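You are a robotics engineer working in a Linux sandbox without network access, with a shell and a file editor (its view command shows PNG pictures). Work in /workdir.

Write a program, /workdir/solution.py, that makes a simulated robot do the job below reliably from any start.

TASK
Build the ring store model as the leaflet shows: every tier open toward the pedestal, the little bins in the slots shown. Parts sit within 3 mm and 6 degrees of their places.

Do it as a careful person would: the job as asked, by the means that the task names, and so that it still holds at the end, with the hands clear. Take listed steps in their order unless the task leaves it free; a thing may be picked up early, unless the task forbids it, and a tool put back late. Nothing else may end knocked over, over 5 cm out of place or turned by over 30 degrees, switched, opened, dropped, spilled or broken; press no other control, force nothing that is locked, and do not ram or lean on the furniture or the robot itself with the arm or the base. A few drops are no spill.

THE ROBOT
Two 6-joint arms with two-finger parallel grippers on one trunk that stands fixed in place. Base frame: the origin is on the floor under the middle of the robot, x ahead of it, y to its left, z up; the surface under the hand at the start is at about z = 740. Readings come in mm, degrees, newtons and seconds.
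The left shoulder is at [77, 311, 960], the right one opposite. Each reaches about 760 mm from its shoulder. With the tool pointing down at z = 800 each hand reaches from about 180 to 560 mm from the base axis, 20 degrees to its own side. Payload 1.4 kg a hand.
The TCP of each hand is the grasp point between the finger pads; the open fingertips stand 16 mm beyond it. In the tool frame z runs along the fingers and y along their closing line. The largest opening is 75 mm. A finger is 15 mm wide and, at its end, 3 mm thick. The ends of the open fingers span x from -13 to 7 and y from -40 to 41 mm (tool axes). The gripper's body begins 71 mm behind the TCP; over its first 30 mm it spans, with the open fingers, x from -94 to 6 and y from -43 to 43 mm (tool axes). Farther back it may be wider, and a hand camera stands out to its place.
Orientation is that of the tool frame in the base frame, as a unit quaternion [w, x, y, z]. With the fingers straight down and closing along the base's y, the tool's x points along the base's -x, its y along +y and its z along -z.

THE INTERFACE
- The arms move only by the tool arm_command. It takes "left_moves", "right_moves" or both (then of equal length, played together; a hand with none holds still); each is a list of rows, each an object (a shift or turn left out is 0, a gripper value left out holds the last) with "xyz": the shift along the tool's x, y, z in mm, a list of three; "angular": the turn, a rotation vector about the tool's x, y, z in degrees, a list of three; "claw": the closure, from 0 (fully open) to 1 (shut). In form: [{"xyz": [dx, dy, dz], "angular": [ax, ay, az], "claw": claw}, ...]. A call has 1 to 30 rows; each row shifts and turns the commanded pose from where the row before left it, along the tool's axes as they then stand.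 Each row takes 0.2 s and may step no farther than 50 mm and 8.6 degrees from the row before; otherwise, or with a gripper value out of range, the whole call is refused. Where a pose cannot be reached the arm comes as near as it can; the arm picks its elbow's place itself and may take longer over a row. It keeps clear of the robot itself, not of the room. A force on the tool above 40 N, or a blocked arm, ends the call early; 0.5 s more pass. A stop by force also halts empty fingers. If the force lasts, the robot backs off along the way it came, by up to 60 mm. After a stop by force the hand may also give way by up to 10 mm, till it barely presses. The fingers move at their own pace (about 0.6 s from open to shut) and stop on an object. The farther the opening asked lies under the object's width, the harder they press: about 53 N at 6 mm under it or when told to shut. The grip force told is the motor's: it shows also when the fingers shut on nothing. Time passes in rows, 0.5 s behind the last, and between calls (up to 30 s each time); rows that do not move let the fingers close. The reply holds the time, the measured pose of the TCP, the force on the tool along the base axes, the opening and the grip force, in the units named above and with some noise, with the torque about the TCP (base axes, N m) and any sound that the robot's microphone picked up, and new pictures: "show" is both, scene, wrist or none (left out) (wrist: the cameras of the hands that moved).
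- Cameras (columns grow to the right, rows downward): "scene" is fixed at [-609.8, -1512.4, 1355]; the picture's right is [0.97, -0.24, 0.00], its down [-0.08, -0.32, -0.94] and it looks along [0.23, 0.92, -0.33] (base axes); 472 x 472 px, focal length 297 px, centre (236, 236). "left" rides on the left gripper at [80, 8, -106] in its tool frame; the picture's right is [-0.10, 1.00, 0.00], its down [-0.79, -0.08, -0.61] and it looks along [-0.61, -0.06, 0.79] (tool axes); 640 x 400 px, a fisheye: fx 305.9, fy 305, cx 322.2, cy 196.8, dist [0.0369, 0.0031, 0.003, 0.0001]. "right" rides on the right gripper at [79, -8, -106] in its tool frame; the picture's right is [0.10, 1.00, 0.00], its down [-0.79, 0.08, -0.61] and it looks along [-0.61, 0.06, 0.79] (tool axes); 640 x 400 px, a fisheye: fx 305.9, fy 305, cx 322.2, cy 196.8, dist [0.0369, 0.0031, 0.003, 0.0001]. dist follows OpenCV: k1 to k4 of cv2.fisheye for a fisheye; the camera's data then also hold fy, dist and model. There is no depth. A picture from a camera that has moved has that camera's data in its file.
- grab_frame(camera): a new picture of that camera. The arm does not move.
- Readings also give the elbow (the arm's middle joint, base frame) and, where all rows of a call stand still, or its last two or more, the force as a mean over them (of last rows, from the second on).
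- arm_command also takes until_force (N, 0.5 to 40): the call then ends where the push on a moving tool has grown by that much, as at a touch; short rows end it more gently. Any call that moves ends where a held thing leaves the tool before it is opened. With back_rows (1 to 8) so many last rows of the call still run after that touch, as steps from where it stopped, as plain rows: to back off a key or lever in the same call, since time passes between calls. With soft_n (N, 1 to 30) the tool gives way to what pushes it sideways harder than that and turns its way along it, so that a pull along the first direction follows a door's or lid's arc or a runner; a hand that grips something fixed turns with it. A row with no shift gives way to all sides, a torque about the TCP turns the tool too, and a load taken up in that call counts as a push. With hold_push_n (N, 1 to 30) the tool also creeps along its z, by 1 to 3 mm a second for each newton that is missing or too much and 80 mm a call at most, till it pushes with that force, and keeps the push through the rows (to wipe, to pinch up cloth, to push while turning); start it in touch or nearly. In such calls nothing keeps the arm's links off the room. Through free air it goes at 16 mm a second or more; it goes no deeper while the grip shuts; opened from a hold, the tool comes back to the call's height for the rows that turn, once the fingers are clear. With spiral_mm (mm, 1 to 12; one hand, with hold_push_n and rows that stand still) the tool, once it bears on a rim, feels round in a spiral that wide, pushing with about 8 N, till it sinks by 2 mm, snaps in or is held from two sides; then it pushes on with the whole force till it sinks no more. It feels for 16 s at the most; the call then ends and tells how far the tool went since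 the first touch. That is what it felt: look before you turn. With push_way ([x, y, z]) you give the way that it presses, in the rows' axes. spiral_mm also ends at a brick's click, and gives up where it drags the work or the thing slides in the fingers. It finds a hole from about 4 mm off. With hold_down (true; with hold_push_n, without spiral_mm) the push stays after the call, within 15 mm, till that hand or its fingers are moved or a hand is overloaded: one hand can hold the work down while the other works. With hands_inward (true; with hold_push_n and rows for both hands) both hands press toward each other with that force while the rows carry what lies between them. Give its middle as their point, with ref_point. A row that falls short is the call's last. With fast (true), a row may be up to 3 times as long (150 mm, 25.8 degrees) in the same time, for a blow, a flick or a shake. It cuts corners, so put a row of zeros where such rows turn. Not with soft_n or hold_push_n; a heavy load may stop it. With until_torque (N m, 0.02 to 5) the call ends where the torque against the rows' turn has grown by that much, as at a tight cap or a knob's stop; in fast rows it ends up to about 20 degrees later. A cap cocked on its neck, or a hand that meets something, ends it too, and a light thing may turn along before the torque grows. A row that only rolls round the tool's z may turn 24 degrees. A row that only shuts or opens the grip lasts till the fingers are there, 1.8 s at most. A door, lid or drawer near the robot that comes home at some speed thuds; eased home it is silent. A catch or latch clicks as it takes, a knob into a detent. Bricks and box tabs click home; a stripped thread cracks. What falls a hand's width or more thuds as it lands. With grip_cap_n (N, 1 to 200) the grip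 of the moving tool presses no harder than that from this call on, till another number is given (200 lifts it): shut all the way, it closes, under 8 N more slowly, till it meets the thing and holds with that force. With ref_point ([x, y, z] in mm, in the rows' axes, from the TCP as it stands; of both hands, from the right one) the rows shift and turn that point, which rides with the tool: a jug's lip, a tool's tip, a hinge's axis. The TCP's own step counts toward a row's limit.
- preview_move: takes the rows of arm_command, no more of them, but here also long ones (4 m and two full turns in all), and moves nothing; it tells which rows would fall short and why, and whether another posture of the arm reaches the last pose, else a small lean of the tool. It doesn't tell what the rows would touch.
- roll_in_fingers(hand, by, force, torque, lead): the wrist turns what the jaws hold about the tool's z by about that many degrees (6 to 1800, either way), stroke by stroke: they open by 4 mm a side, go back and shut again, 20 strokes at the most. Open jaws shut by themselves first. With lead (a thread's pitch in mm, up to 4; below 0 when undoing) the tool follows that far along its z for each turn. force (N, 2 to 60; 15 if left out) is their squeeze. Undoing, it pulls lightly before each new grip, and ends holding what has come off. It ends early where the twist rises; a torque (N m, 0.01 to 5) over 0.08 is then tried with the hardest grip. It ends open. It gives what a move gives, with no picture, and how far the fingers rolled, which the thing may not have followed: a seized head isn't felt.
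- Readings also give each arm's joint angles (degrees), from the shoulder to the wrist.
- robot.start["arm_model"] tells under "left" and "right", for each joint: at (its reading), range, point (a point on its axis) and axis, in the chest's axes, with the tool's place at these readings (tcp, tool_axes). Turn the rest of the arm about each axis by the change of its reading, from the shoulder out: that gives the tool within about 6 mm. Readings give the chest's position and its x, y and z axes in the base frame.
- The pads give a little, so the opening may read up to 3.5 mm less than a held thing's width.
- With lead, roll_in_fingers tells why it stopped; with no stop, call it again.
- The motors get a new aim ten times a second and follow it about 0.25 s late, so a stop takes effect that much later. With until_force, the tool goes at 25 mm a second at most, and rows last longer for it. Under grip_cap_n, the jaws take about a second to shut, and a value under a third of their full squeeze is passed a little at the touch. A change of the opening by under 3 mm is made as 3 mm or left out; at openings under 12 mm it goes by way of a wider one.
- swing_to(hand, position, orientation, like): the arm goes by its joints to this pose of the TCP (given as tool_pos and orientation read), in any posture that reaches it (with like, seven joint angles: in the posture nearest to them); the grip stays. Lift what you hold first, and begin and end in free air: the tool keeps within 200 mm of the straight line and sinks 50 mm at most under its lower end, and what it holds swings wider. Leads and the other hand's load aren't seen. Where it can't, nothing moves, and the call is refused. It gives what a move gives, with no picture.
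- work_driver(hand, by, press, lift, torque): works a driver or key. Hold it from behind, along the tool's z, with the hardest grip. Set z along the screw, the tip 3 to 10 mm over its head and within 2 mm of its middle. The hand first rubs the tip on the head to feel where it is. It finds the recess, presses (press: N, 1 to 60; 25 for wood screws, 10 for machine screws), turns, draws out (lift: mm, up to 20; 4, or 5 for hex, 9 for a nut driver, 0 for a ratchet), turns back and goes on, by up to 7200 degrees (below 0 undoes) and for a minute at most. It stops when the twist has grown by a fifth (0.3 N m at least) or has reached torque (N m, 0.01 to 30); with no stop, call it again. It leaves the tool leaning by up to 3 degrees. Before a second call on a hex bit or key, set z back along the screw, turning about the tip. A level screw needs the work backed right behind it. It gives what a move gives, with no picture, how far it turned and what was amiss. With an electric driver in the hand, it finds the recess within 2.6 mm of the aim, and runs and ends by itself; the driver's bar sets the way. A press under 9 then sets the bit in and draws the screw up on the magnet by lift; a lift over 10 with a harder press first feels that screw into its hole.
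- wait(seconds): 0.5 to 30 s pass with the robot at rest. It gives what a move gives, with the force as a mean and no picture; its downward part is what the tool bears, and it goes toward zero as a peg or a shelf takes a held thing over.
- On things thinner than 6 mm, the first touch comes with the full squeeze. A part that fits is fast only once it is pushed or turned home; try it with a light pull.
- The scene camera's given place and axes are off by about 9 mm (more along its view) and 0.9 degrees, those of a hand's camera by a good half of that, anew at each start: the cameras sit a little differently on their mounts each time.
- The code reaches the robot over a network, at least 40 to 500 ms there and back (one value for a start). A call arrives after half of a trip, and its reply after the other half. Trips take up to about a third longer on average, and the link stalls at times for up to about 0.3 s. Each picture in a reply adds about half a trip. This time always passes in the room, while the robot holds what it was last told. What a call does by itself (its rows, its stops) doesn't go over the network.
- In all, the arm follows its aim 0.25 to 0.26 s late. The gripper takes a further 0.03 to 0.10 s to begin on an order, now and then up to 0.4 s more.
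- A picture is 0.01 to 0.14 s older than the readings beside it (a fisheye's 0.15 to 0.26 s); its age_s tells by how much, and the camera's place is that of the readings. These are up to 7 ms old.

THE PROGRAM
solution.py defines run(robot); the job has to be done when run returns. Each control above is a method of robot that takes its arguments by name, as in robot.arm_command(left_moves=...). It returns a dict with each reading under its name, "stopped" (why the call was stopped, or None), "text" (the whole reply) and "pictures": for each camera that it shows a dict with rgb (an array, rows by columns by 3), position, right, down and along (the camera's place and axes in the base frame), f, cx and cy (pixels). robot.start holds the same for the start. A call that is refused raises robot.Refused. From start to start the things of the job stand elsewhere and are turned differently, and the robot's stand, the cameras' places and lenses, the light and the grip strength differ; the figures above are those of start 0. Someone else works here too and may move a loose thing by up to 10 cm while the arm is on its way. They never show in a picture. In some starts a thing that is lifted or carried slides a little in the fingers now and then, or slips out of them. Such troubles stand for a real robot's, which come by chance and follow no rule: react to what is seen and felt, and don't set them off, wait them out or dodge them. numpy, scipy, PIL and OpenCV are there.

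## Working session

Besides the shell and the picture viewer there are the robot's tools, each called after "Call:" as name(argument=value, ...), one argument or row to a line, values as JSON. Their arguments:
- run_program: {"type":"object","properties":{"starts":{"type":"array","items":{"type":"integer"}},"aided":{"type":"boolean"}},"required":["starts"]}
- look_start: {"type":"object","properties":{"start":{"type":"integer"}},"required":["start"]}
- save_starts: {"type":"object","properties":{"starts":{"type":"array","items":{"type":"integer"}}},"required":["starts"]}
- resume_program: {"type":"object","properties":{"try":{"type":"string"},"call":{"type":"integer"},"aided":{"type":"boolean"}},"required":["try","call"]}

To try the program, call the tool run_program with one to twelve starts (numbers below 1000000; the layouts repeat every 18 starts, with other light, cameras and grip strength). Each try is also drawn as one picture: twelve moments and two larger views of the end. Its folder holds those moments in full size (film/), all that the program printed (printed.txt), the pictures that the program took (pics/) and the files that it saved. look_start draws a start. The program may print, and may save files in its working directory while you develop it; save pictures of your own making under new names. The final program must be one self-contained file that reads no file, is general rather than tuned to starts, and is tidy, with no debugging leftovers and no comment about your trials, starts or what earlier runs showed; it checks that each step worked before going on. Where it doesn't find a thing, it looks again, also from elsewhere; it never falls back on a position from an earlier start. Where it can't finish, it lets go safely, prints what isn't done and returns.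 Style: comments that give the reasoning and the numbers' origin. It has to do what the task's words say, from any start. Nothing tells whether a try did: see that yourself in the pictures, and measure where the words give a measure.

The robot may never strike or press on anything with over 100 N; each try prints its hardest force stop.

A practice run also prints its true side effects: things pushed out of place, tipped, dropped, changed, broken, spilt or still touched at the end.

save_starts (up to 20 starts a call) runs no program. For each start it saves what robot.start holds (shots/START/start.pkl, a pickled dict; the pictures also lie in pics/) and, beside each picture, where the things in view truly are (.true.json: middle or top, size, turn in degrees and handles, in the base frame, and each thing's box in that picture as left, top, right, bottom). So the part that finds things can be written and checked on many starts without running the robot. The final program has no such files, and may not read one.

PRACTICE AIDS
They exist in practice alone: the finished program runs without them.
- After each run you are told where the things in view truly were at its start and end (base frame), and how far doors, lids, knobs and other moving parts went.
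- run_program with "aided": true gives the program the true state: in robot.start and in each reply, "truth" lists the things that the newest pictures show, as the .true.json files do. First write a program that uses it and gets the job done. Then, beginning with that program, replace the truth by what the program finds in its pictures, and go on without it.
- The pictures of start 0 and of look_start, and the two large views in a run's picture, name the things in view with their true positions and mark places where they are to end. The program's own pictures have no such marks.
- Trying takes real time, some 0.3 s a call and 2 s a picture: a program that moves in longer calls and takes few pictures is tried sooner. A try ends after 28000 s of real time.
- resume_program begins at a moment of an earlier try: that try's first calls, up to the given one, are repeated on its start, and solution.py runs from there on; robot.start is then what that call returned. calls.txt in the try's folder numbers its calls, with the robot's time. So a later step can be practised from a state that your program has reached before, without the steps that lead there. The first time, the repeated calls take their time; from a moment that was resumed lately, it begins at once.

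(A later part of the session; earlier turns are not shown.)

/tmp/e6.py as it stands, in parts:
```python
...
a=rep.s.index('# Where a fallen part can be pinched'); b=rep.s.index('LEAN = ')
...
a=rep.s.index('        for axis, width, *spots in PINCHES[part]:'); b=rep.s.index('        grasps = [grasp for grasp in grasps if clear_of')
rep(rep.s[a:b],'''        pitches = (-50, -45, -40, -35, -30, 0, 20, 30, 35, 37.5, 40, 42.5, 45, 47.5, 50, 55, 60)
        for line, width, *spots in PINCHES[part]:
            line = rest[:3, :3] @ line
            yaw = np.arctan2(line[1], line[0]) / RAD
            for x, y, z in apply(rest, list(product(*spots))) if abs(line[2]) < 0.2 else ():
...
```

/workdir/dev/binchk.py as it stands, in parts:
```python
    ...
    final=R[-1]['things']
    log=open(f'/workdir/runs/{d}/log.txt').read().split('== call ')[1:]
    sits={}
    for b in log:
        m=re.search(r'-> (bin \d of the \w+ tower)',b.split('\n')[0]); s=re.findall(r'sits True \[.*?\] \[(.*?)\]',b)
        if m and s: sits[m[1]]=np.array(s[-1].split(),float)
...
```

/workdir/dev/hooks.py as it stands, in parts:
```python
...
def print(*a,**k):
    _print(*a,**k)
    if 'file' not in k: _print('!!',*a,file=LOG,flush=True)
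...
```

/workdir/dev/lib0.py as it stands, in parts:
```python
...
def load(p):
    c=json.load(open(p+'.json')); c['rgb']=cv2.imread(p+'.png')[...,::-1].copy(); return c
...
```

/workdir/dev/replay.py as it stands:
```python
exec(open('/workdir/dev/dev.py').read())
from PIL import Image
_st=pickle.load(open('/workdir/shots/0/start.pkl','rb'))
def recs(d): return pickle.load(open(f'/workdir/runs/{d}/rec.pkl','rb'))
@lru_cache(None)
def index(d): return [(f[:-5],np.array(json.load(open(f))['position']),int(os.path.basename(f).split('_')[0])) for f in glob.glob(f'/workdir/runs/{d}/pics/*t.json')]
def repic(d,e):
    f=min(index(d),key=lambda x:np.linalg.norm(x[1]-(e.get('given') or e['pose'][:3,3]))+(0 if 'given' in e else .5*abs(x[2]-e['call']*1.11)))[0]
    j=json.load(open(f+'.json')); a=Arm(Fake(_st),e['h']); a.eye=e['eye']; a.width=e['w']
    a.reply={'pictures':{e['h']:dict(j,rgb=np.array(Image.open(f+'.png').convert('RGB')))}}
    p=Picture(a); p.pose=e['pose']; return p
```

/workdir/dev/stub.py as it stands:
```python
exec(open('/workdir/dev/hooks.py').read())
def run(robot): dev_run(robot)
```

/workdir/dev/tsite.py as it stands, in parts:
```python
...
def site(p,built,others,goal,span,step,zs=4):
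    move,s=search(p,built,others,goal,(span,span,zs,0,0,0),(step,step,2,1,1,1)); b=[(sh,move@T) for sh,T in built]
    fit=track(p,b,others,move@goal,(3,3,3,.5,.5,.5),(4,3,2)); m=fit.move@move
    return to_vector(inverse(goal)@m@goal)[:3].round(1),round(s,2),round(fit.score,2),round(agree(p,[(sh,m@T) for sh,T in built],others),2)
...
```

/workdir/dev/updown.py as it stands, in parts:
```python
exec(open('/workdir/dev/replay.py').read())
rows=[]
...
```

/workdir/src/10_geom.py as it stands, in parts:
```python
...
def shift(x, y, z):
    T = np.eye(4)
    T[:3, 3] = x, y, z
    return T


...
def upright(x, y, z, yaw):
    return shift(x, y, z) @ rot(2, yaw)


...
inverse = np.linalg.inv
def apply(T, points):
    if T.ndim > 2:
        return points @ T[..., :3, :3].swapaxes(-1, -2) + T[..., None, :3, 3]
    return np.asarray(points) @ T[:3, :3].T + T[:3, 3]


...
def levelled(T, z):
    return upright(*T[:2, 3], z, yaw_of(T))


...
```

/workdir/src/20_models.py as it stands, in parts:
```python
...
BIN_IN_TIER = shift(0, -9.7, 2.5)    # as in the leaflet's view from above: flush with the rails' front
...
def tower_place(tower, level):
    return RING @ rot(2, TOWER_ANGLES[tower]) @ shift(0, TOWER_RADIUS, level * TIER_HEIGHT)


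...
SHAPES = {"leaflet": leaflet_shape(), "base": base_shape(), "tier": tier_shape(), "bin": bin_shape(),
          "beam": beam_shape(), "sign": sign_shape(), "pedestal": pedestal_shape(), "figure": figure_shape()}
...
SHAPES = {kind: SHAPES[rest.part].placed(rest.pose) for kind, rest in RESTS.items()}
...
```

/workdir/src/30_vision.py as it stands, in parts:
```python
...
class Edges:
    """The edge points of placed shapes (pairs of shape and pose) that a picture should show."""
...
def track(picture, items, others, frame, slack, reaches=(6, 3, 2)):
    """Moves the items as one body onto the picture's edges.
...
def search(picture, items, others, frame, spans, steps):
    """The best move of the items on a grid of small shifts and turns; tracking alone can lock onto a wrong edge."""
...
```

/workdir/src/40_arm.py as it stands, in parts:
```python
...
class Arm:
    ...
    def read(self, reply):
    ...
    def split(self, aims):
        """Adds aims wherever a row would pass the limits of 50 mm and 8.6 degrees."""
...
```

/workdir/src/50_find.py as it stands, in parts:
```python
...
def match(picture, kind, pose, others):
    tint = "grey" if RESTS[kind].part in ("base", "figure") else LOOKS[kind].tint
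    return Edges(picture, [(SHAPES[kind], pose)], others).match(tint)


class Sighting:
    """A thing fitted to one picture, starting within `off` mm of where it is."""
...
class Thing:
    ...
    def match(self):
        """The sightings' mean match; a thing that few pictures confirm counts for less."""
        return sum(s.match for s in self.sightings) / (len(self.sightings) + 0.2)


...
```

Call:
run_program(
  starts=[62,63,64,65,66,67],
)

```text
start 62: the program ran to its end; ended at 1369 s after 427 calls; force stops 0; side effects: none; picture: runs/045_start62/film.png
truly, at the start (base frame, mm): model base middle [433.0, 30.0, 751.0], turned -89.0 degrees; rack tier middle [247.0, 243.0, 762.0], turned -87.0 degrees; rack tier middle [238.0, 57.0, 762.0], turned -95.0 degrees; rack tier middle [252.0, 473.0, 762.0], turned 95.0 degrees; model bin middle [444.0, -166.0, 755.0], turned -2.0 degrees; model bin middle [253.0, -192.0, 755.0], turned 1.0 degrees; rack tier middle [349.0, 226.0, 762.0], turned -161.0 degrees; rack tier middle [376.0, 337.0, 762.0], turned 36.0 degrees; rack tier middle [335.0, 435.0, 762.0], turned -105.0 degrees; model bin middle [289.0, -392.0, 755.0], turned 45.0 degrees; model bin middle [363.0, -236.0, 755.0], turned 107.0 degrees; rack tier middle [263.0, 347.0, 762.0], turned 83.0 degrees; rack tier middle [674.0, 263.0, 762.0], turned 71.0 degrees; rack tier middle [432.0, 480.0, 762.0], turned -38.0 degrees; model bin middle [232.0, -40.0, 755.0], turned -107.0 degrees; model bin middle [279.0, -483.0, 755.0], turned -166.0 degrees
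truly, at the end (base frame, mm): model base middle [433.0, 30.0, 751.0], turned -89.0 degrees; rack tier middle [477.0, -51.0, 815.0], turned -124.0 degrees; rack tier middle [502.0, 30.0, 854.0], turned -89.0 degrees; rack tier middle [475.0, 111.0, 854.0], turned -54.0 degrees; model bin middle [499.0, 31.0, 811.0], turned -89.0 degrees; model bin middle [472.0, 109.0, 772.0], turned 126.0 degrees; rack tier middle [475.0, 111.0, 776.0], turned -54.0 degrees; rack tier middle [475.0, 111.0, 815.0], turned -54.0 degrees; rack tier middle [477.0, -51.0, 776.0], turned -124.0 degrees; model bin middle [499.0, 31.0, 850.0], turned 92.0 degrees; model bin middle [473.0, -49.0, 811.0], turned 56.0 degrees; rack tier middle [502.0, 30.0, 815.0], turned -89.0 degrees; rack tier middle [477.0, -51.0, 854.0], turned -124.0 degrees; rack tier middle [502.0, 30.0, 776.0], turned -89.0 degrees; model bin middle [473.0, 109.0, 850.0], turned -54.0 degrees; model bin middle [475.0, -49.0, 772.0], turned -126.0 degrees
The ring store is built.

start 63: the program ran to its end; ended at 1450 s after 463 calls; force stops 0; side effects: none; picture: runs/045_start63/film.png
truly, at the start (base frame, mm): model base middle [512.0, -7.0, 751.0], turned 92.0 degrees; rack tier middle [275.0, 193.0, 762.0], turned 10.0 degrees; rack tier middle [285.0, 289.0, 762.0], turned -96.0 degrees; rack tier middle [384.0, 432.0, 762.0], turned -86.0 degrees; model bin middle [555.0, -211.0, 755.0], turned -44.0 degrees; model bin middle [384.0, -199.0, 755.0], turned 152.0 degrees; rack tier middle [317.0, 71.0, 762.0], turned 30.0 degrees; rack tier middle [387.0, 340.0, 762.0], turned 128.0 degrees; rack tier middle [276.0, 375.0, 762.0], turned -170.0 degrees; model bin middle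 [469.0, -502.0, 755.0], turned 78.0 degrees; model bin middle [337.0, -367.0, 755.0], turned -165.0 degrees; rack tier middle [448.0, 201.0, 762.0], turned -76.0 degrees; rack tier middle [482.0, 321.0, 762.0], turned -90.0 degrees; rack tier middle [475.0, 434.0, 762.0], turned 101.0 degrees; model bin middle [343.0, -90.0, 755.0], turned 26.0 degrees; model bin middle [661.0, -448.0, 755.0], turned 17.0 degrees
truly, at the end (base frame, mm): model base middle [512.0, -7.0, 751.0], turned 92.0 degrees; rack tier middle [465.0, 72.0, 776.0], turned 57.0 degrees; rack tier middle [442.0, -10.0, 854.0], turned 93.0 degrees; rack tier middle [471.0, -90.0, 776.0], turned 127.0 degrees; model bin middle [446.0, -11.0, 811.0], turned -87.0 degrees; model bin middle [448.0, -10.0, 850.0], turned 92.0 degrees; rack tier middle [443.0, -10.0, 776.0], turned 93.0 degrees; rack tier middle [465.0, 72.0, 815.0], turned 57.0 degrees; rack tier middle [443.0, -10.0, 815.0], turned 93.0 degrees; model bin middle [475.0, -88.0, 850.0], turned 128.0 degrees; model bin middle [469.0, 69.0, 772.0], turned 58.0 degrees; rack tier middle [472.0, -90.0, 854.0], turned 127.0 degrees; rack tier middle [472.0, -90.0, 815.0], turned 127.0 degrees; rack tier middle [465.0, 72.0, 854.0], turned 57.0 degrees; model bin middle [475.0, -87.0, 772.0], turned -53.0 degrees; model bin middle [467.0, 70.0, 850.0], turned 58.0 degrees
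The ring store is built.

start 64: the program ran to its end; ended at 1334 s after 404 calls; force stops 0; side effects: none; picture: runs/045_start64/film.png
truly, at the start (base frame, mm): model base middle [495.0, 10.0, 751.0], turned 175.0 degrees; rack tier middle [532.0, 324.0, 762.0], turned -15.0 degrees; rack tier middle [329.0, 381.0, 762.0], turned -157.0 degrees; rack tier middle [449.0, 425.0, 762.0], turned 12.0 degrees; model bin middle [398.0, -280.0, 755.0], turned 57.0 degrees; model bin middle [401.0, -476.0, 755.0], turned -78.0 degrees; rack tier middle [631.0, 220.0, 762.0], turned 144.0 degrees; rack tier middle [322.0, 531.0, 762.0], turned -79.0 degrees; rack tier middle [432.0, 535.0, 762.0], turned 179.0 degrees; model bin middle [322.0, -155.0, 755.0], turned 85.0 degrees; model bin middle [399.0, -383.0, 755.0], turned -133.0 degrees; rack tier middle [489.0, 206.0, 762.0], turned 160.0 degrees; rack tier middle [394.0, 272.0, 762.0], turned 158.0 degrees; rack tier middle [536.0, 409.0, 762.0], turned -91.0 degrees; model bin middle [607.0, -373.0, 755.0], turned -170.0 degrees; model bin middle [432.0, -179.0, 755.0], turned 57.0 degrees
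truly, at the end (base frame, mm): model base middle [495.0, 10.0, 751.0], turned 175.0 degrees; rack tier middle [410.0, -26.0, 815.0], turned 140.0 degrees; rack tier middle [489.0, -59.0, 776.0], turned 175.0 degrees; rack tier middle [571.0, -40.0, 815.0], turned -150.0 degrees; model bin middle [413.0, -23.0, 772.0], turned 140.0 degrees; model bin middle [414.0, -21.0, 811.0], turned -41.0 degrees; rack tier middle [571.0, -40.0, 854.0], turned -149.0 degrees; rack tier middle [410.0, -26.0, 776.0], turned 140.0 degrees; rack tier middle [489.0, -59.0, 854.0], turned 175.0 degrees; model bin middle [413.0, -23.0, 850.0], turned 139.0 degrees; model bin middle [488.0, -55.0, 811.0], turned -6.0 degrees; rack tier middle [410.0, -26.0, 854.0], turned 141.0 degrees; rack tier middle [488.0, -59.0, 815.0], turned 175.0 degrees; rack tier middle [571.0, -40.0, 776.0], turned -150.0 degrees; model bin middle [569.0, -38.0, 850.0], turned -150.0 degrees; model bin middle [569.0, -38.0, 772.0], turned 30.0 degrees
The ring store is built.

start 65: the program ran to its end; ended at 1416 s after 446 calls; force stops 0; side effects: none; picture: runs/045_start65/film.png
truly, at the start (base frame, mm): model base middle [485.0, -112.0, 751.0], turned 80.0 degrees; rack tier middle [406.0, 95.0, 762.0], turned -96.0 degrees; rack tier middle [374.0, 177.0, 762.0], turned -103.0 degrees; rack tier middle [398.0, 262.0, 762.0], turned -102.0 degrees; model bin middle [411.0, -318.0, 755.0], turned -88.0 degrees; model bin middle [474.0, -587.0, 755.0], turned 23.0 degrees; rack tier middle [487.0, 117.0, 762.0], turned -89.0 degrees; rack tier middle [549.0, 261.0, 762.0], turned 97.0 degrees; rack tier middle [610.0, 362.0, 762.0], turned 76.0 degrees; model bin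 middle [693.0, -270.0, 755.0], turned -37.0 degrees; model bin middle [493.0, -442.0, 755.0], turned 12.0 degrees; rack tier middle [648.0, 98.0, 762.0], turned -78.0 degrees; rack tier middle [565.0, 183.0, 762.0], turned 3.0 degrees; rack tier middle [450.0, 383.0, 762.0], turned 141.0 degrees; model bin middle [665.0, -118.0, 755.0], turned 150.0 degrees; model bin middle [691.0, -402.0, 755.0], turned 108.0 degrees
truly, at the end (base frame, mm): model base middle [485.0, -112.0, 751.0], turned 81.0 degrees; rack tier middle [428.0, -185.0, 776.0], turned 116.0 degrees; rack tier middle [428.0, -184.0, 815.0], turned 116.0 degrees; rack tier middle [417.0, -101.0, 854.0], turned 81.0 degrees; model bin middle [421.0, -101.0, 811.0], turned -100.0 degrees; model bin middle [431.0, -182.0, 850.0], turned 116.0 degrees; rack tier middle [455.0, -25.0, 854.0], turned 46.0 degrees; rack tier middle [417.0, -101.0, 815.0], turned 81.0 degrees; rack tier middle [417.0, -100.0, 776.0], turned 81.0 degrees; model bin middle [459.0, -30.0, 850.0], turned -133.0 degrees; rack tier middle [428.0, -185.0, 854.0], turned 116.0 degrees; rack tier middle [455.0, -25.0, 815.0], turned 46.0 degrees; rack tier middle [455.0, -25.0, 776.0], turned 46.0 degrees; model bin middle [432.0, -181.0, 772.0], turned -65.0 degrees; model bin middle [422.0, -100.0, 850.0], turned 81.0 degrees; curved tie beam middle [416.0, -101.0, 880.0], turned 81.0 degrees
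The ring store is built.

start 66: the program ran to its end; ended at 1417 s after 468 calls; force stops 0; side effects: none; picture: runs/045_start66/film.png
truly, at the start (base frame, mm): model base middle [471.0, -53.0, 751.0], turned -89.0 degrees; rack tier middle [277.0, 136.0, 762.0], turned -35.0 degrees; rack tier middle [280.0, 261.0, 762.0], turned -128.0 degrees; rack tier middle [277.0, 382.0, 762.0], turned -26.0 degrees; model bin middle [318.0, -350.0, 755.0], turned -1.0 degrees; model bin middle [531.0, -517.0, 755.0], turned 39.0 degrees; rack tier middle [392.0, 142.0, 762.0], turned -100.0 degrees; rack tier middle [392.0, 244.0, 762.0], turned -132.0 degrees; rack tier middle [427.0, 334.0, 762.0], turned -81.0 degrees; model bin middle [277.0, -255.0, 755.0], turned 74.0 degrees; model bin middle [421.0, -251.0, 755.0], turned 50.0 degrees; rack tier middle [479.0, 165.0, 762.0], turned -95.0 degrees; rack tier middle [370.0, 457.0, 762.0], turned 12.0 degrees; rack tier middle [735.0, 240.0, 762.0], turned -105.0 degrees; model bin middle [281.0, -15.0, 755.0], turned -93.0 degrees; model bin middle [446.0, -447.0, 755.0], turned -115.0 degrees
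truly, at the end (base frame, mm): model base middle [471.0, -53.0, 751.0], turned -89.0 degrees; rack tier middle [515.0, -133.0, 776.0], turned -124.0 degrees; rack tier middle [540.0, -52.0, 815.0], turned -89.0 degrees; rack tier middle [515.0, -133.0, 815.0], turned -124.0 degrees; model bin middle [514.0, -130.0, 811.0], turned 56.0 degrees; model bin middle [513.0, -129.0, 850.0], turned 55.0 degrees; rack tier middle [513.0, 29.0, 776.0], turned -54.0 degrees; rack tier middle [513.0, 29.0, 815.0], turned -54.0 degrees; rack tier middle [513.0, 30.0, 854.0], turned -54.0 degrees; model bin middle [537.0, -50.0, 850.0], turned -88.0 degrees; model bin middle [511.0, -131.0, 772.0], turned 56.0 degrees; rack tier middle [539.0, -52.0, 776.0], turned -89.0 degrees; rack tier middle [515.0, -133.0, 854.0], turned -124.0 degrees; rack tier middle [540.0, -51.0, 854.0], turned -89.0 degrees; model bin middle [512.0, 28.0, 850.0], turned -54.0 degrees; model bin middle [511.0, 28.0, 772.0], turned -55.0 degrees
The ring store is built.

start 67: the program ran to its end; ended at 1565 s after 463 calls; force stops 0; side effects: none; picture: runs/045_start67/film.png
truly, at the start (base frame, mm): model base middle [395.0, -60.0, 751.0], turned -90.0 degrees; rack tier middle [222.0, -53.0, 762.0], turned 2.0 degrees; rack tier middle [365.0, 288.0, 762.0], turned 173.0 degrees; rack tier middle [362.0, 379.0, 762.0], turned 26.0 degrees; model bin middle [219.0, -121.0, 755.0], turned 104.0 degrees; model bin middle [327.0, -398.0, 755.0], turned -100.0 degrees; rack tier middle [319.0, 140.0, 762.0], turned -72.0 degrees; rack tier middle [216.0, 149.0, 762.0], turned -173.0 degrees; rack tier middle [250.0, 360.0, 762.0], turned -135.0 degrees; model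 bin middle [358.0, -253.0, 755.0], turned -24.0 degrees; model bin middle [268.0, -582.0, 755.0], turned 100.0 degrees; rack tier middle [224.0, 43.0, 762.0], turned -63.0 degrees; rack tier middle [428.0, 172.0, 762.0], turned -15.0 degrees; rack tier middle [606.0, 210.0, 762.0], turned -172.0 degrees; model bin middle [249.0, -376.0, 755.0], turned -4.0 degrees; model bin middle [456.0, -436.0, 755.0], turned 75.0 degrees
truly, at the end (base frame, mm): model base middle [395.0, -60.0, 751.0], turned -90.0 degrees; rack tier middle [438.0, -141.0, 815.0], turned -125.0 degrees; model bin middle [434.0, -139.0, 850.0], turned 55.0 degrees; model bin middle [460.0, -60.0, 850.0], turned -91.0 degrees; rack tier middle [438.0, 21.0, 776.0], turned -55.0 degrees; rack tier middle [438.0, -141.0, 854.0], turned -125.0 degrees; rack tier middle [438.0, 21.0, 854.0], turned -55.0 degrees; model bin middle [435.0, 19.0, 772.0], turned -55.0 degrees; model bin middle [435.0, -139.0, 811.0], turned 54.0 degrees; rack tier middle [438.0, -141.0, 776.0], turned -125.0 degrees; rack tier middle [438.0, 21.0, 815.0], turned -55.0 degrees; rack tier middle [463.0, -60.0, 854.0], turned -90.0 degrees; model bin middle [436.0, 19.0, 850.0], turned 124.0 degrees; model bin middle [461.0, -61.0, 811.0], turned 89.0 degrees; model bin middle [434.0, -139.0, 772.0], turned -125.0 degrees; curved tie beam middle [464.0, -61.0, 880.0], turned -90.0 degrees
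Setback: a tier is not where it was.
The ring store is built.
```

```bash
cd /workdir && cat > dev/truthchk.py <<'EOF'
# input: per run "base x y yaw; t x y z yaw; b x y z yaw ..."
import numpy as np,sys
exec(open('/workdir/dev/dev.py').read())
from scipy.optimize import least_squares
allb=[]
for line in sys.stdin:
    if not line.strip(): continue
    name,rest=line.split(':'); it=[x.split() for x in rest.split(';')]
    B=np.array(it[0],float); T=np.array([x[1:] for x in it[1:] if x[0]=='t'],float); N=np.array([x[1:] for x in it[1:] if x[0]=='b'],float)
    def places(x,y): return [upright(x[0],x[1],0,x[2])@tower_place(t,0)@shift(0,y,0) for t in range(3)]
    def off(P,p): 
        G=min(P,key=lambda G:np.linalg.norm(G[:2,3]-p[:2])); return apply(inverse(G),[p[0],p[1],0])[:2]
    x=least_squares(lambda x:np.r_[np.ravel([off(places(x,-5.9),p) for p in T]),2*(x[:2]-B[:2]),2*(x[2]-B[2])],B).x
    to=np.array([off(places(x,-5.9),p) for p in T]); bo=np.array([off(places(x,-9.7),p) for p in N]); allb+=list(bo)
    print(name,'tiers max',np.linalg.norm(to,axis=1).max().round(1),'bins',bo.round(1).tolist())
allb=np.array(allb); print('mean',allb.mean(0).round(2),'sd',allb.std(0).round(2),'max',np.linalg.norm(allb,axis=1).max().round(1))
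EOF
cat > /tmp/tr45.txt <<'EOF'
62: 433 30 -89; t 477 -51; t 502 30; t 475 111; t 475 111; t 475 111; t 477 -51; t 502 30; t 477 -51; t 502 30; b 499 31; b 472 109; b 499 31; b 473 -49; b 473 109; b 475 -49
63: 512 -7 92; t 465 72; t 442 -10; t 471 -90; t 443 -10; t 465 72; t 443 -10; t 472 -90; t 472 -90; t 465 72; b 446 -11; b 448 -10; b 475 -88; b 469 69; b 475 -87; b 467 70
64: 495 10 175; t 410 -26; t 489 -59; t 571 -40; t 571 -40; t 410 -26; t 489 -59; t 410 -26; t 488 -59; t 571 -40; b 413 -23; b 414 -21; b 413 -23; b 488 -55; b 569 -38; b 569 -38
65: 485 -112 81; t 428 -185; t 428 -184; t 417 -101; t 455 -25; t 417 -101; t 417 -100; t 428 -185; t 455 -25; t 455 -25; b 421 -101; b 431 -182; b 459 -30; b 432 -181; b 422 -100
66: 471 -53 -89; t 515 -133; t 540 -52; t 515 -133; t 513 29; t 513 29; t 513 30; t 539 -52; t 515 -133; t 540 -51; b 514 -130; b 513 -129; b 537 -50; b 511 -131; b 512 28; b 511 28
67: 395 -60 -90; t 438 -141; t 438 21; t 438 -141; t 438 21; t 438 -141; t 438 21; t 463 -60; b 434 -139; b 460 -60; b 435 19; b 435 -139; b 436 19; b 461 -61; b 434 -139
EOF
python dev/truthchk.py < /tmp/tr45.txt; cat > dev/lastpics.py <<'EOF'
import sys,glob,cv2,numpy as np
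ims=[]
for d in sorted(glob.glob(f'/workdir/runs/{sys.argv[1]}_*')):
    f=sorted(glob.glob(d+'/pics/*t.png'))[-1]; im=cv2.imread(f); im=np.clip(im*(130/im.mean())**.7,0,255).astype(np.uint8)[::-1,::-1].copy()
    cv2.putText(im,d.split('_')[-1],(10,25),0,.8,(0,255,255),2); ims.append(im)
while len(ims)%2: ims.append(0*ims[0])
cv2.imwrite('/workdir/pics/a.png',np.vstack([np.hstack(ims[i:i+2]) for i in range(0,len(ims),2)]))
EOF
python dev/lastpics.py 045
```

```text
62 tiers max 0.4 bins [[-0.6, 1.0], [-0.3, -0.1], [-0.6, 1.0], [0.8, -0.8], [0.3, 0.7], [-0.3, 0.9]]
63 tiers max 0.8 bins [[-1.2, 0.6], [-0.3, -1.4], [-0.6, -0.0], [-0.4, -1.1], [0.2, -0.7], [-0.6, 1.1]]
64 tiers max 0.6 bins [[-0.2, -0.5], [0.4, -2.7], [-0.2, -0.5], [0.9, 0.1], [0.9, 0.5], [0.9, 0.5]]
65 tiers max 0.9 bins [[0.4, -0.6], [1.4, 0.4], [-0.9, -2.5], [1.9, -1.0], [1.5, -1.4]]
66 tiers max 1.1 bins [[-1.7, 0.9], [-2.0, -0.5], [-1.7, 1.1], [0.8, -1.0], [0.1, 2.4], [-0.4, 1.6]]
67 tiers max 0.7 bins [[0.8, -0.8], [-0.0, 0.1], [-0.2, 0.0], [0.2, 0.0], [0.4, 0.9], [1.0, 1.1], [0.8, -0.8]]
mean [ 0.04 -0.04] sd [0.89 1.07] max 2.7
```

View /workdir/pics/a.png

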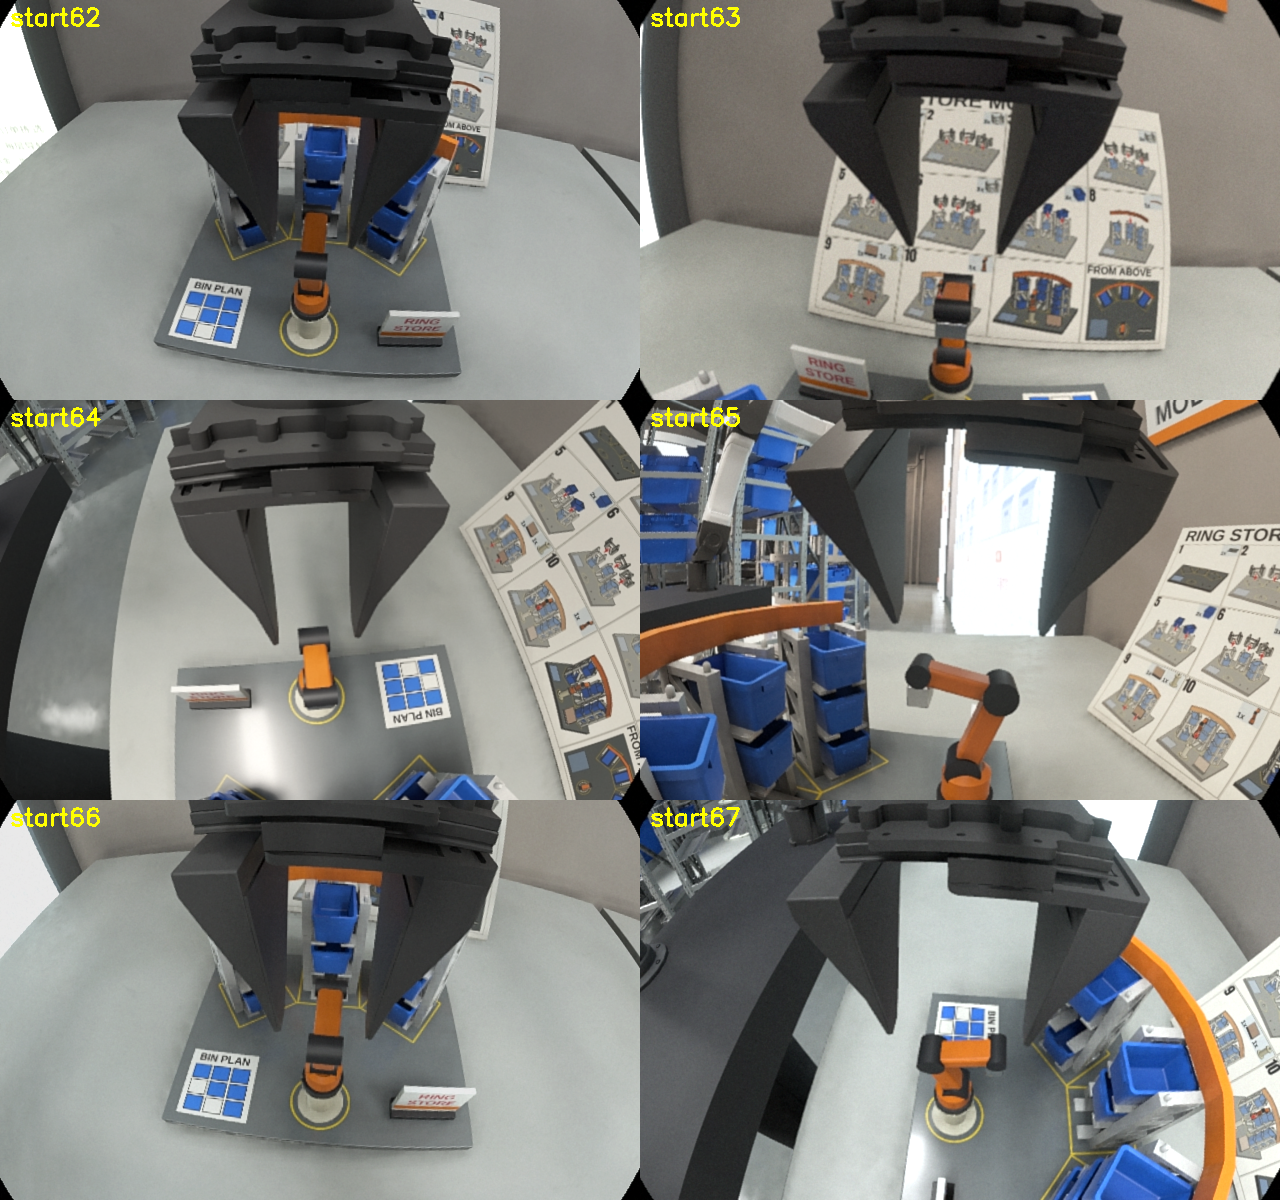

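```bash
cd /workdir && cat > dev/binerr.py <<'EOF'
exec(open('/workdir/dev/replay.py').read())
import re
out=[]
for d in sys.argv[2:]:
    A=recs(d); R=[e for e in A if e['tag']=='site']; loads={e['call']:e for e in A if e['tag']=='load'}
    log=open(f'/workdir/runs/{d}/log.txt').read().split('== call ')[1:]
    starts=[int(b.split()[0]) for b in log]+[10**6]
    for b,a,z in zip(log,starts,starts[1:]):
        m=re.search(r'-> (bin \d of the \w+ tower)',b.split('\n')[0]); s=re.findall(r'sits True \[.*?\] \[(.*?)\]',b)
        if not(m and s): continue
        pl=m[1]; mine=[e for e in R if a<e['call']<=z]; 
        if len(mine)<4: continue
        G0=mine[-1]['goal']; sign=1
        T=[T for k,T,p in R[-1]['things'] if p==pl]
        if not T: continue
        nominal=[e for e in R[-1]['things'] if e[2]==pl.replace('bin','tier')][0][1]@BIN_IN_TIER
        def rel(e,pose):
            E=inverse(e['site']@nominal)@pose; return E[:3,3]
        row={'d':d,'pl':pl,'grasp':b.split('\n')[0].split('] ')[1].split()[0]}
        for name,e in (('above',mine[-4]),('catch',mine[-3]),('seat',mine[-2])):
            l=loads[e['call']]; row[name]=rel(e,e['pose']@inverse(e['eye'])@l['held'])
        def measure(e,free):
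            p=repic(d,e); site=e['site']; G=site@nominal
            others=[(SHAPES[k2],site@T2) for k2,T2,pl2 in e['things'] if (pl2 or k2=='base') and pl2!=pl]
            if len(Edges(p,[(SHAPES['bin'],G)],others))<60: return None
            s=Sighting(p,'bin',G,others,5)
            if free: return rel(e,s.pose)
            S=G@levelled(inverse(G)@s.pose,0)
            P=track(p,[(SHAPES['bin'],S)],others,S,(3,3,.3,.2,.2,4),(5,3,2)).move@S
            return rel(e,P) if match(p,'bin',P,others)>.55 else None
        row['free']=measure(mine[-1],1); row['tied']=measure(mine[-1],0)
        later=[e for e in R if e['call']>z and np.linalg.norm(e['pose'][:3,3]-nominal[:3,3])<260]
        # one picture per later move
        seen={}
        for e in later: seen[np.searchsorted(starts,e['call'])]=e
        v=[x for x in (measure(e,0) for e in list(seen.values())[:7]) if x is not None]
        row['later']=np.median(v,0) if len(v)>1 else None; row['n']=len(v)
        out.append(row)
pickle.dump(out,open(f'/tmp/binerr{sys.argv[1]}.pkl','wb'))
EOF
(python dev/binerr.py 1 043_start56 043_start57 043_start58 041_start48 041_start49 039_start41 039_start43 039_start44 > /tmp/b1.txt 2>&1 &) ; python dev/binerr.py 2 043_start59 043_start60 043_start61 041_start50 041_start52 041_start53 039_start46 039_start47 > /tmp/b2.txt 2>&1; sleep 15; cat /tmp/b1.txt /tmp/b2.txt; cat > /tmp/an.py <<'EOF'
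import pickle,numpy as np
R=[r for n in (1,2) for r in pickle.load(open(f'/tmp/binerr{n}.pkl','rb')) if r['later'] is not None and r['tied'] is not None]
print(len(R))
L=np.array([r['later'] for r in R]); print('later mean',L.mean(0).round(2),'sd',L.std(0).round(2),'max',np.sort(np.linalg.norm(L[:,:2],axis=1))[-5:].round(1))
for k in ('above','catch','seat','free','tied'):
    X=np.array([r[k] for r in R]); D=L-X
    print(k,'mean',X.mean(0).round(2),'sd',X.std(0).round(2),'| later-this mean',D[:,:2].mean(0).round(2),'sd',D[:,:2].std(0).round(2),'max',np.linalg.norm(D[:,:2],axis=1).max().round(1))
for a,b in (('above','catch'),('catch','seat'),('seat','tied')):
    D=np.array([r[b]-r[a] for r in R])[:,:2]; print(a,b,D.mean(0).round(2),D.std(0).round(2))
EOF
python /tmp/an.py
```

```text
69
later mean [-0.09  0.28  0.08] sd [0.76 0.71 0.1 ] max [1.7 1.8 1.9 1.9 1.9]
above mean [-0.15  0.51 43.72] sd [0.75 0.9  1.16] | later-this mean [ 0.05 -0.23] sd [0.7  0.84] max 2.6
catch mean [-0.09  0.16 16.68] sd [0.63 0.69 1.16] | later-this mean [-0.    0.11] sd [0.56 0.7 ] max 2.0
seat mean [-0.06  0.07  0.98] sd [0.81 0.83 0.66] | later-this mean [-0.03  0.21] sd [0.36 0.62] max 2.3
free mean [-0.06  0.04  0.9 ] sd [0.8  0.81 0.45] | later-this mean [-0.03  0.24] sd [0.35 0.61] max 1.8
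tied mean [-0.05  0.21  0.36] sd [0.78 0.71 0.16] | later-this mean [-0.04  0.06] sd [0.34 0.37] max 1.7
above catch [ 0.06 -0.34] [0.56 0.74]
catch seat [ 0.03 -0.1 ] [0.53 0.67]
seat tied [0.01 0.15] [0.26 0.41]
```

```bash
cd /workdir && cp solution.py dev/good2.py && cp dev/stub.py solution.py
```

```text
(no output)
```

Call:
run_program(
  starts=[64,65,66],
)

```text
start 64: the program ran to its end; ended at 1581 s after 479 calls; force stops 0; side effects: none; picture: runs/046_start64/film.png
truly, at the start (base frame, mm): model base middle [495.0, 10.0, 751.0], turned 175.0 degrees; rack tier middle [532.0, 324.0, 762.0], turned -15.0 degrees; rack tier middle [329.0, 381.0, 762.0], turned -157.0 degrees; rack tier middle [449.0, 425.0, 762.0], turned 12.0 degrees; model bin middle [398.0, -280.0, 755.0], turned 57.0 degrees; model bin middle [401.0, -476.0, 755.0], turned -78.0 degrees; rack tier middle [631.0, 220.0, 762.0], turned 144.0 degrees; rack tier middle [322.0, 531.0, 762.0], turned -79.0 degrees; rack tier middle [432.0, 535.0, 762.0], turned 179.0 degrees; model bin middle [322.0, -155.0, 755.0], turned 85.0 degrees; model bin middle [399.0, -383.0, 755.0], turned -133.0 degrees; rack tier middle [489.0, 206.0, 762.0], turned 160.0 degrees; rack tier middle [394.0, 272.0, 762.0], turned 158.0 degrees; rack tier middle [536.0, 409.0, 762.0], turned -91.0 degrees; model bin middle [607.0, -373.0, 755.0], turned -170.0 degrees; model bin middle [432.0, -179.0, 755.0], turned 57.0 degrees
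truly, at the end (base frame, mm): model base middle [495.0, 10.0, 751.0], turned 175.0 degrees; rack tier middle [411.0, -27.0, 815.0], turned 141.0 degrees; rack tier middle [489.0, -59.0, 776.0], turned 176.0 degrees; rack tier middle [572.0, -40.0, 776.0], turned -149.0 degrees; model bin middle [413.0, -24.0, 811.0], turned 140.0 degrees; model bin middle [490.0, -54.0, 811.0], turned -5.0 degrees; rack tier middle [572.0, -40.0, 854.0], turned -149.0 degrees; rack tier middle [411.0, -27.0, 776.0], turned 140.0 degrees; rack tier middle [489.0, -59.0, 854.0], turned 176.0 degrees; model bin middle [570.0, -37.0, 772.0], turned 31.0 degrees; model bin middle [413.0, -25.0, 850.0], turned -40.0 degrees; rack tier middle [411.0, -27.0, 854.0], turned 141.0 degrees; rack tier middle [489.0, -59.0, 815.0], turned 176.0 degrees; rack tier middle [572.0, -40.0, 815.0], turned -149.0 degrees; model bin middle [571.0, -37.0, 850.0], turned -150.0 degrees; model bin middle [413.0, -23.0, 772.0], turned 140.0 degrees
calls 479 MB 396 real 827 missing []

start 65: the program ran to its end; ended at 1581 s after 504 calls; force stops 0; side effects: none; picture: runs/046_start65/film.png
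truly, at the start (base frame, mm): model base middle [485.0, -112.0, 751.0], turned 80.0 degrees; rack tier middle [406.0, 95.0, 762.0], turned -96.0 degrees; rack tier middle [374.0, 177.0, 762.0], turned -103.0 degrees; rack tier middle [398.0, 262.0, 762.0], turned -102.0 degrees; model bin middle [411.0, -318.0, 755.0], turned -88.0 degrees; model bin middle [474.0, -587.0, 755.0], turned 23.0 degrees; rack tier middle [487.0, 117.0, 762.0], turned -89.0 degrees; rack tier middle [549.0, 261.0, 762.0], turned 97.0 degrees; rack tier middle [610.0, 362.0, 762.0], turned 76.0 degrees; model bin middle [693.0, -270.0, 755.0], turned -37.0 degrees; model bin middle [493.0, -442.0, 755.0], turned 12.0 degrees; rack tier middle [648.0, 98.0, 762.0], turned -78.0 degrees; rack tier middle [565.0, 183.0, 762.0], turned 3.0 degrees; rack tier middle [450.0, 383.0, 762.0], turned 141.0 degrees; model bin middle [665.0, -118.0, 755.0], turned 150.0 degrees; model bin middle [691.0, -402.0, 755.0], turned 108.0 degrees
truly, at the end (base frame, mm): model base middle [485.0, -112.0, 751.0], turned 81.0 degrees; rack tier middle [428.0, -184.0, 776.0], turned 116.0 degrees; rack tier middle [428.0, -185.0, 815.0], turned 116.0 degrees; rack tier middle [417.0, -101.0, 854.0], turned 81.0 degrees; rack tier middle [455.0, -25.0, 854.0], turned 46.0 degrees; rack tier middle [455.0, -25.0, 815.0], turned 45.0 degrees; rack tier middle [417.0, -101.0, 776.0], turned 81.0 degrees; model bin middle [459.0, -29.0, 850.0], turned -133.0 degrees; model bin middle [432.0, -182.0, 850.0], turned 115.0 degrees; rack tier middle [428.0, -185.0, 854.0], turned 116.0 degrees; rack tier middle [417.0, -101.0, 815.0], turned 81.0 degrees; rack tier middle [455.0, -25.0, 776.0], turned 46.0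 degrees; model bin middle [432.0, -181.0, 772.0], turned 115.0 degrees; model bin middle [422.0, -100.0, 850.0], turned 80.0 degrees; model bin middle [422.0, -101.0, 811.0], turned 80.0 degrees; curved tie beam middle [416.0, -101.0, 880.0], turned 81.0 degrees
calls 504 MB 400 real 839 missing []

start 66: the program ran to its end; ended at 1501 s after 484 calls; force stops 0; side effects: none; picture: runs/046_start66/film.png
truly, at the start (base frame, mm): model base middle [471.0, -53.0, 751.0], turned -89.0 degrees; rack tier middle [277.0, 136.0, 762.0], turned -35.0 degrees; rack tier middle [280.0, 261.0, 762.0], turned -128.0 degrees; rack tier middle [277.0, 382.0, 762.0], turned -26.0 degrees; model bin middle [318.0, -350.0, 755.0], turned -1.0 degrees; model bin middle [531.0, -517.0, 755.0], turned 39.0 degrees; rack tier middle [392.0, 142.0, 762.0], turned -100.0 degrees; rack tier middle [392.0, 244.0, 762.0], turned -132.0 degrees; rack tier middle [427.0, 334.0, 762.0], turned -81.0 degrees; model bin middle [277.0, -255.0, 755.0], turned 74.0 degrees; model bin middle [421.0, -251.0, 755.0], turned 50.0 degrees; rack tier middle [479.0, 165.0, 762.0], turned -95.0 degrees; rack tier middle [370.0, 457.0, 762.0], turned 12.0 degrees; rack tier middle [735.0, 240.0, 762.0], turned -105.0 degrees; model bin middle [281.0, -15.0, 755.0], turned -93.0 degrees; model bin middle [446.0, -447.0, 755.0], turned -115.0 degrees
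truly, at the end (base frame, mm): model base middle [471.0, -53.0, 751.0], turned -89.0 degrees; rack tier middle [515.0, -133.0, 776.0], turned -124.0 degrees; rack tier middle [515.0, -133.0, 815.0], turned -124.0 degrees; rack tier middle [513.0, 28.0, 854.0], turned -54.0 degrees; model bin middle [513.0, -131.0, 811.0], turned 56.0 degrees; model bin middle [537.0, -52.0, 850.0], turned 92.0 degrees; rack tier middle [513.0, 29.0, 776.0], turned -54.0 degrees; rack tier middle [513.0, 29.0, 815.0], turned -54.0 degrees; model bin middle [511.0, 27.0, 850.0], turned -54.0 degrees; model bin middle [513.0, -129.0, 772.0], turned 55.0 degrees; rack tier middle [539.0, -52.0, 776.0], turned -89.0 degrees; rack tier middle [540.0, -52.0, 854.0], turned -89.0 degrees; rack tier middle [515.0, -133.0, 854.0], turned -124.0 degrees; model bin middle [511.0, -133.0, 850.0], turned -124.0 degrees; model bin middle [510.0, 26.0, 772.0], turned -53.0 degrees; model bin middle [537.0, -51.0, 811.0], turned -89.0 degrees
Setback: a bin is not where it was.
Setback: the right arm fell short: a pose was out of reach.
calls 484 MB 394 real 773 missing []
```

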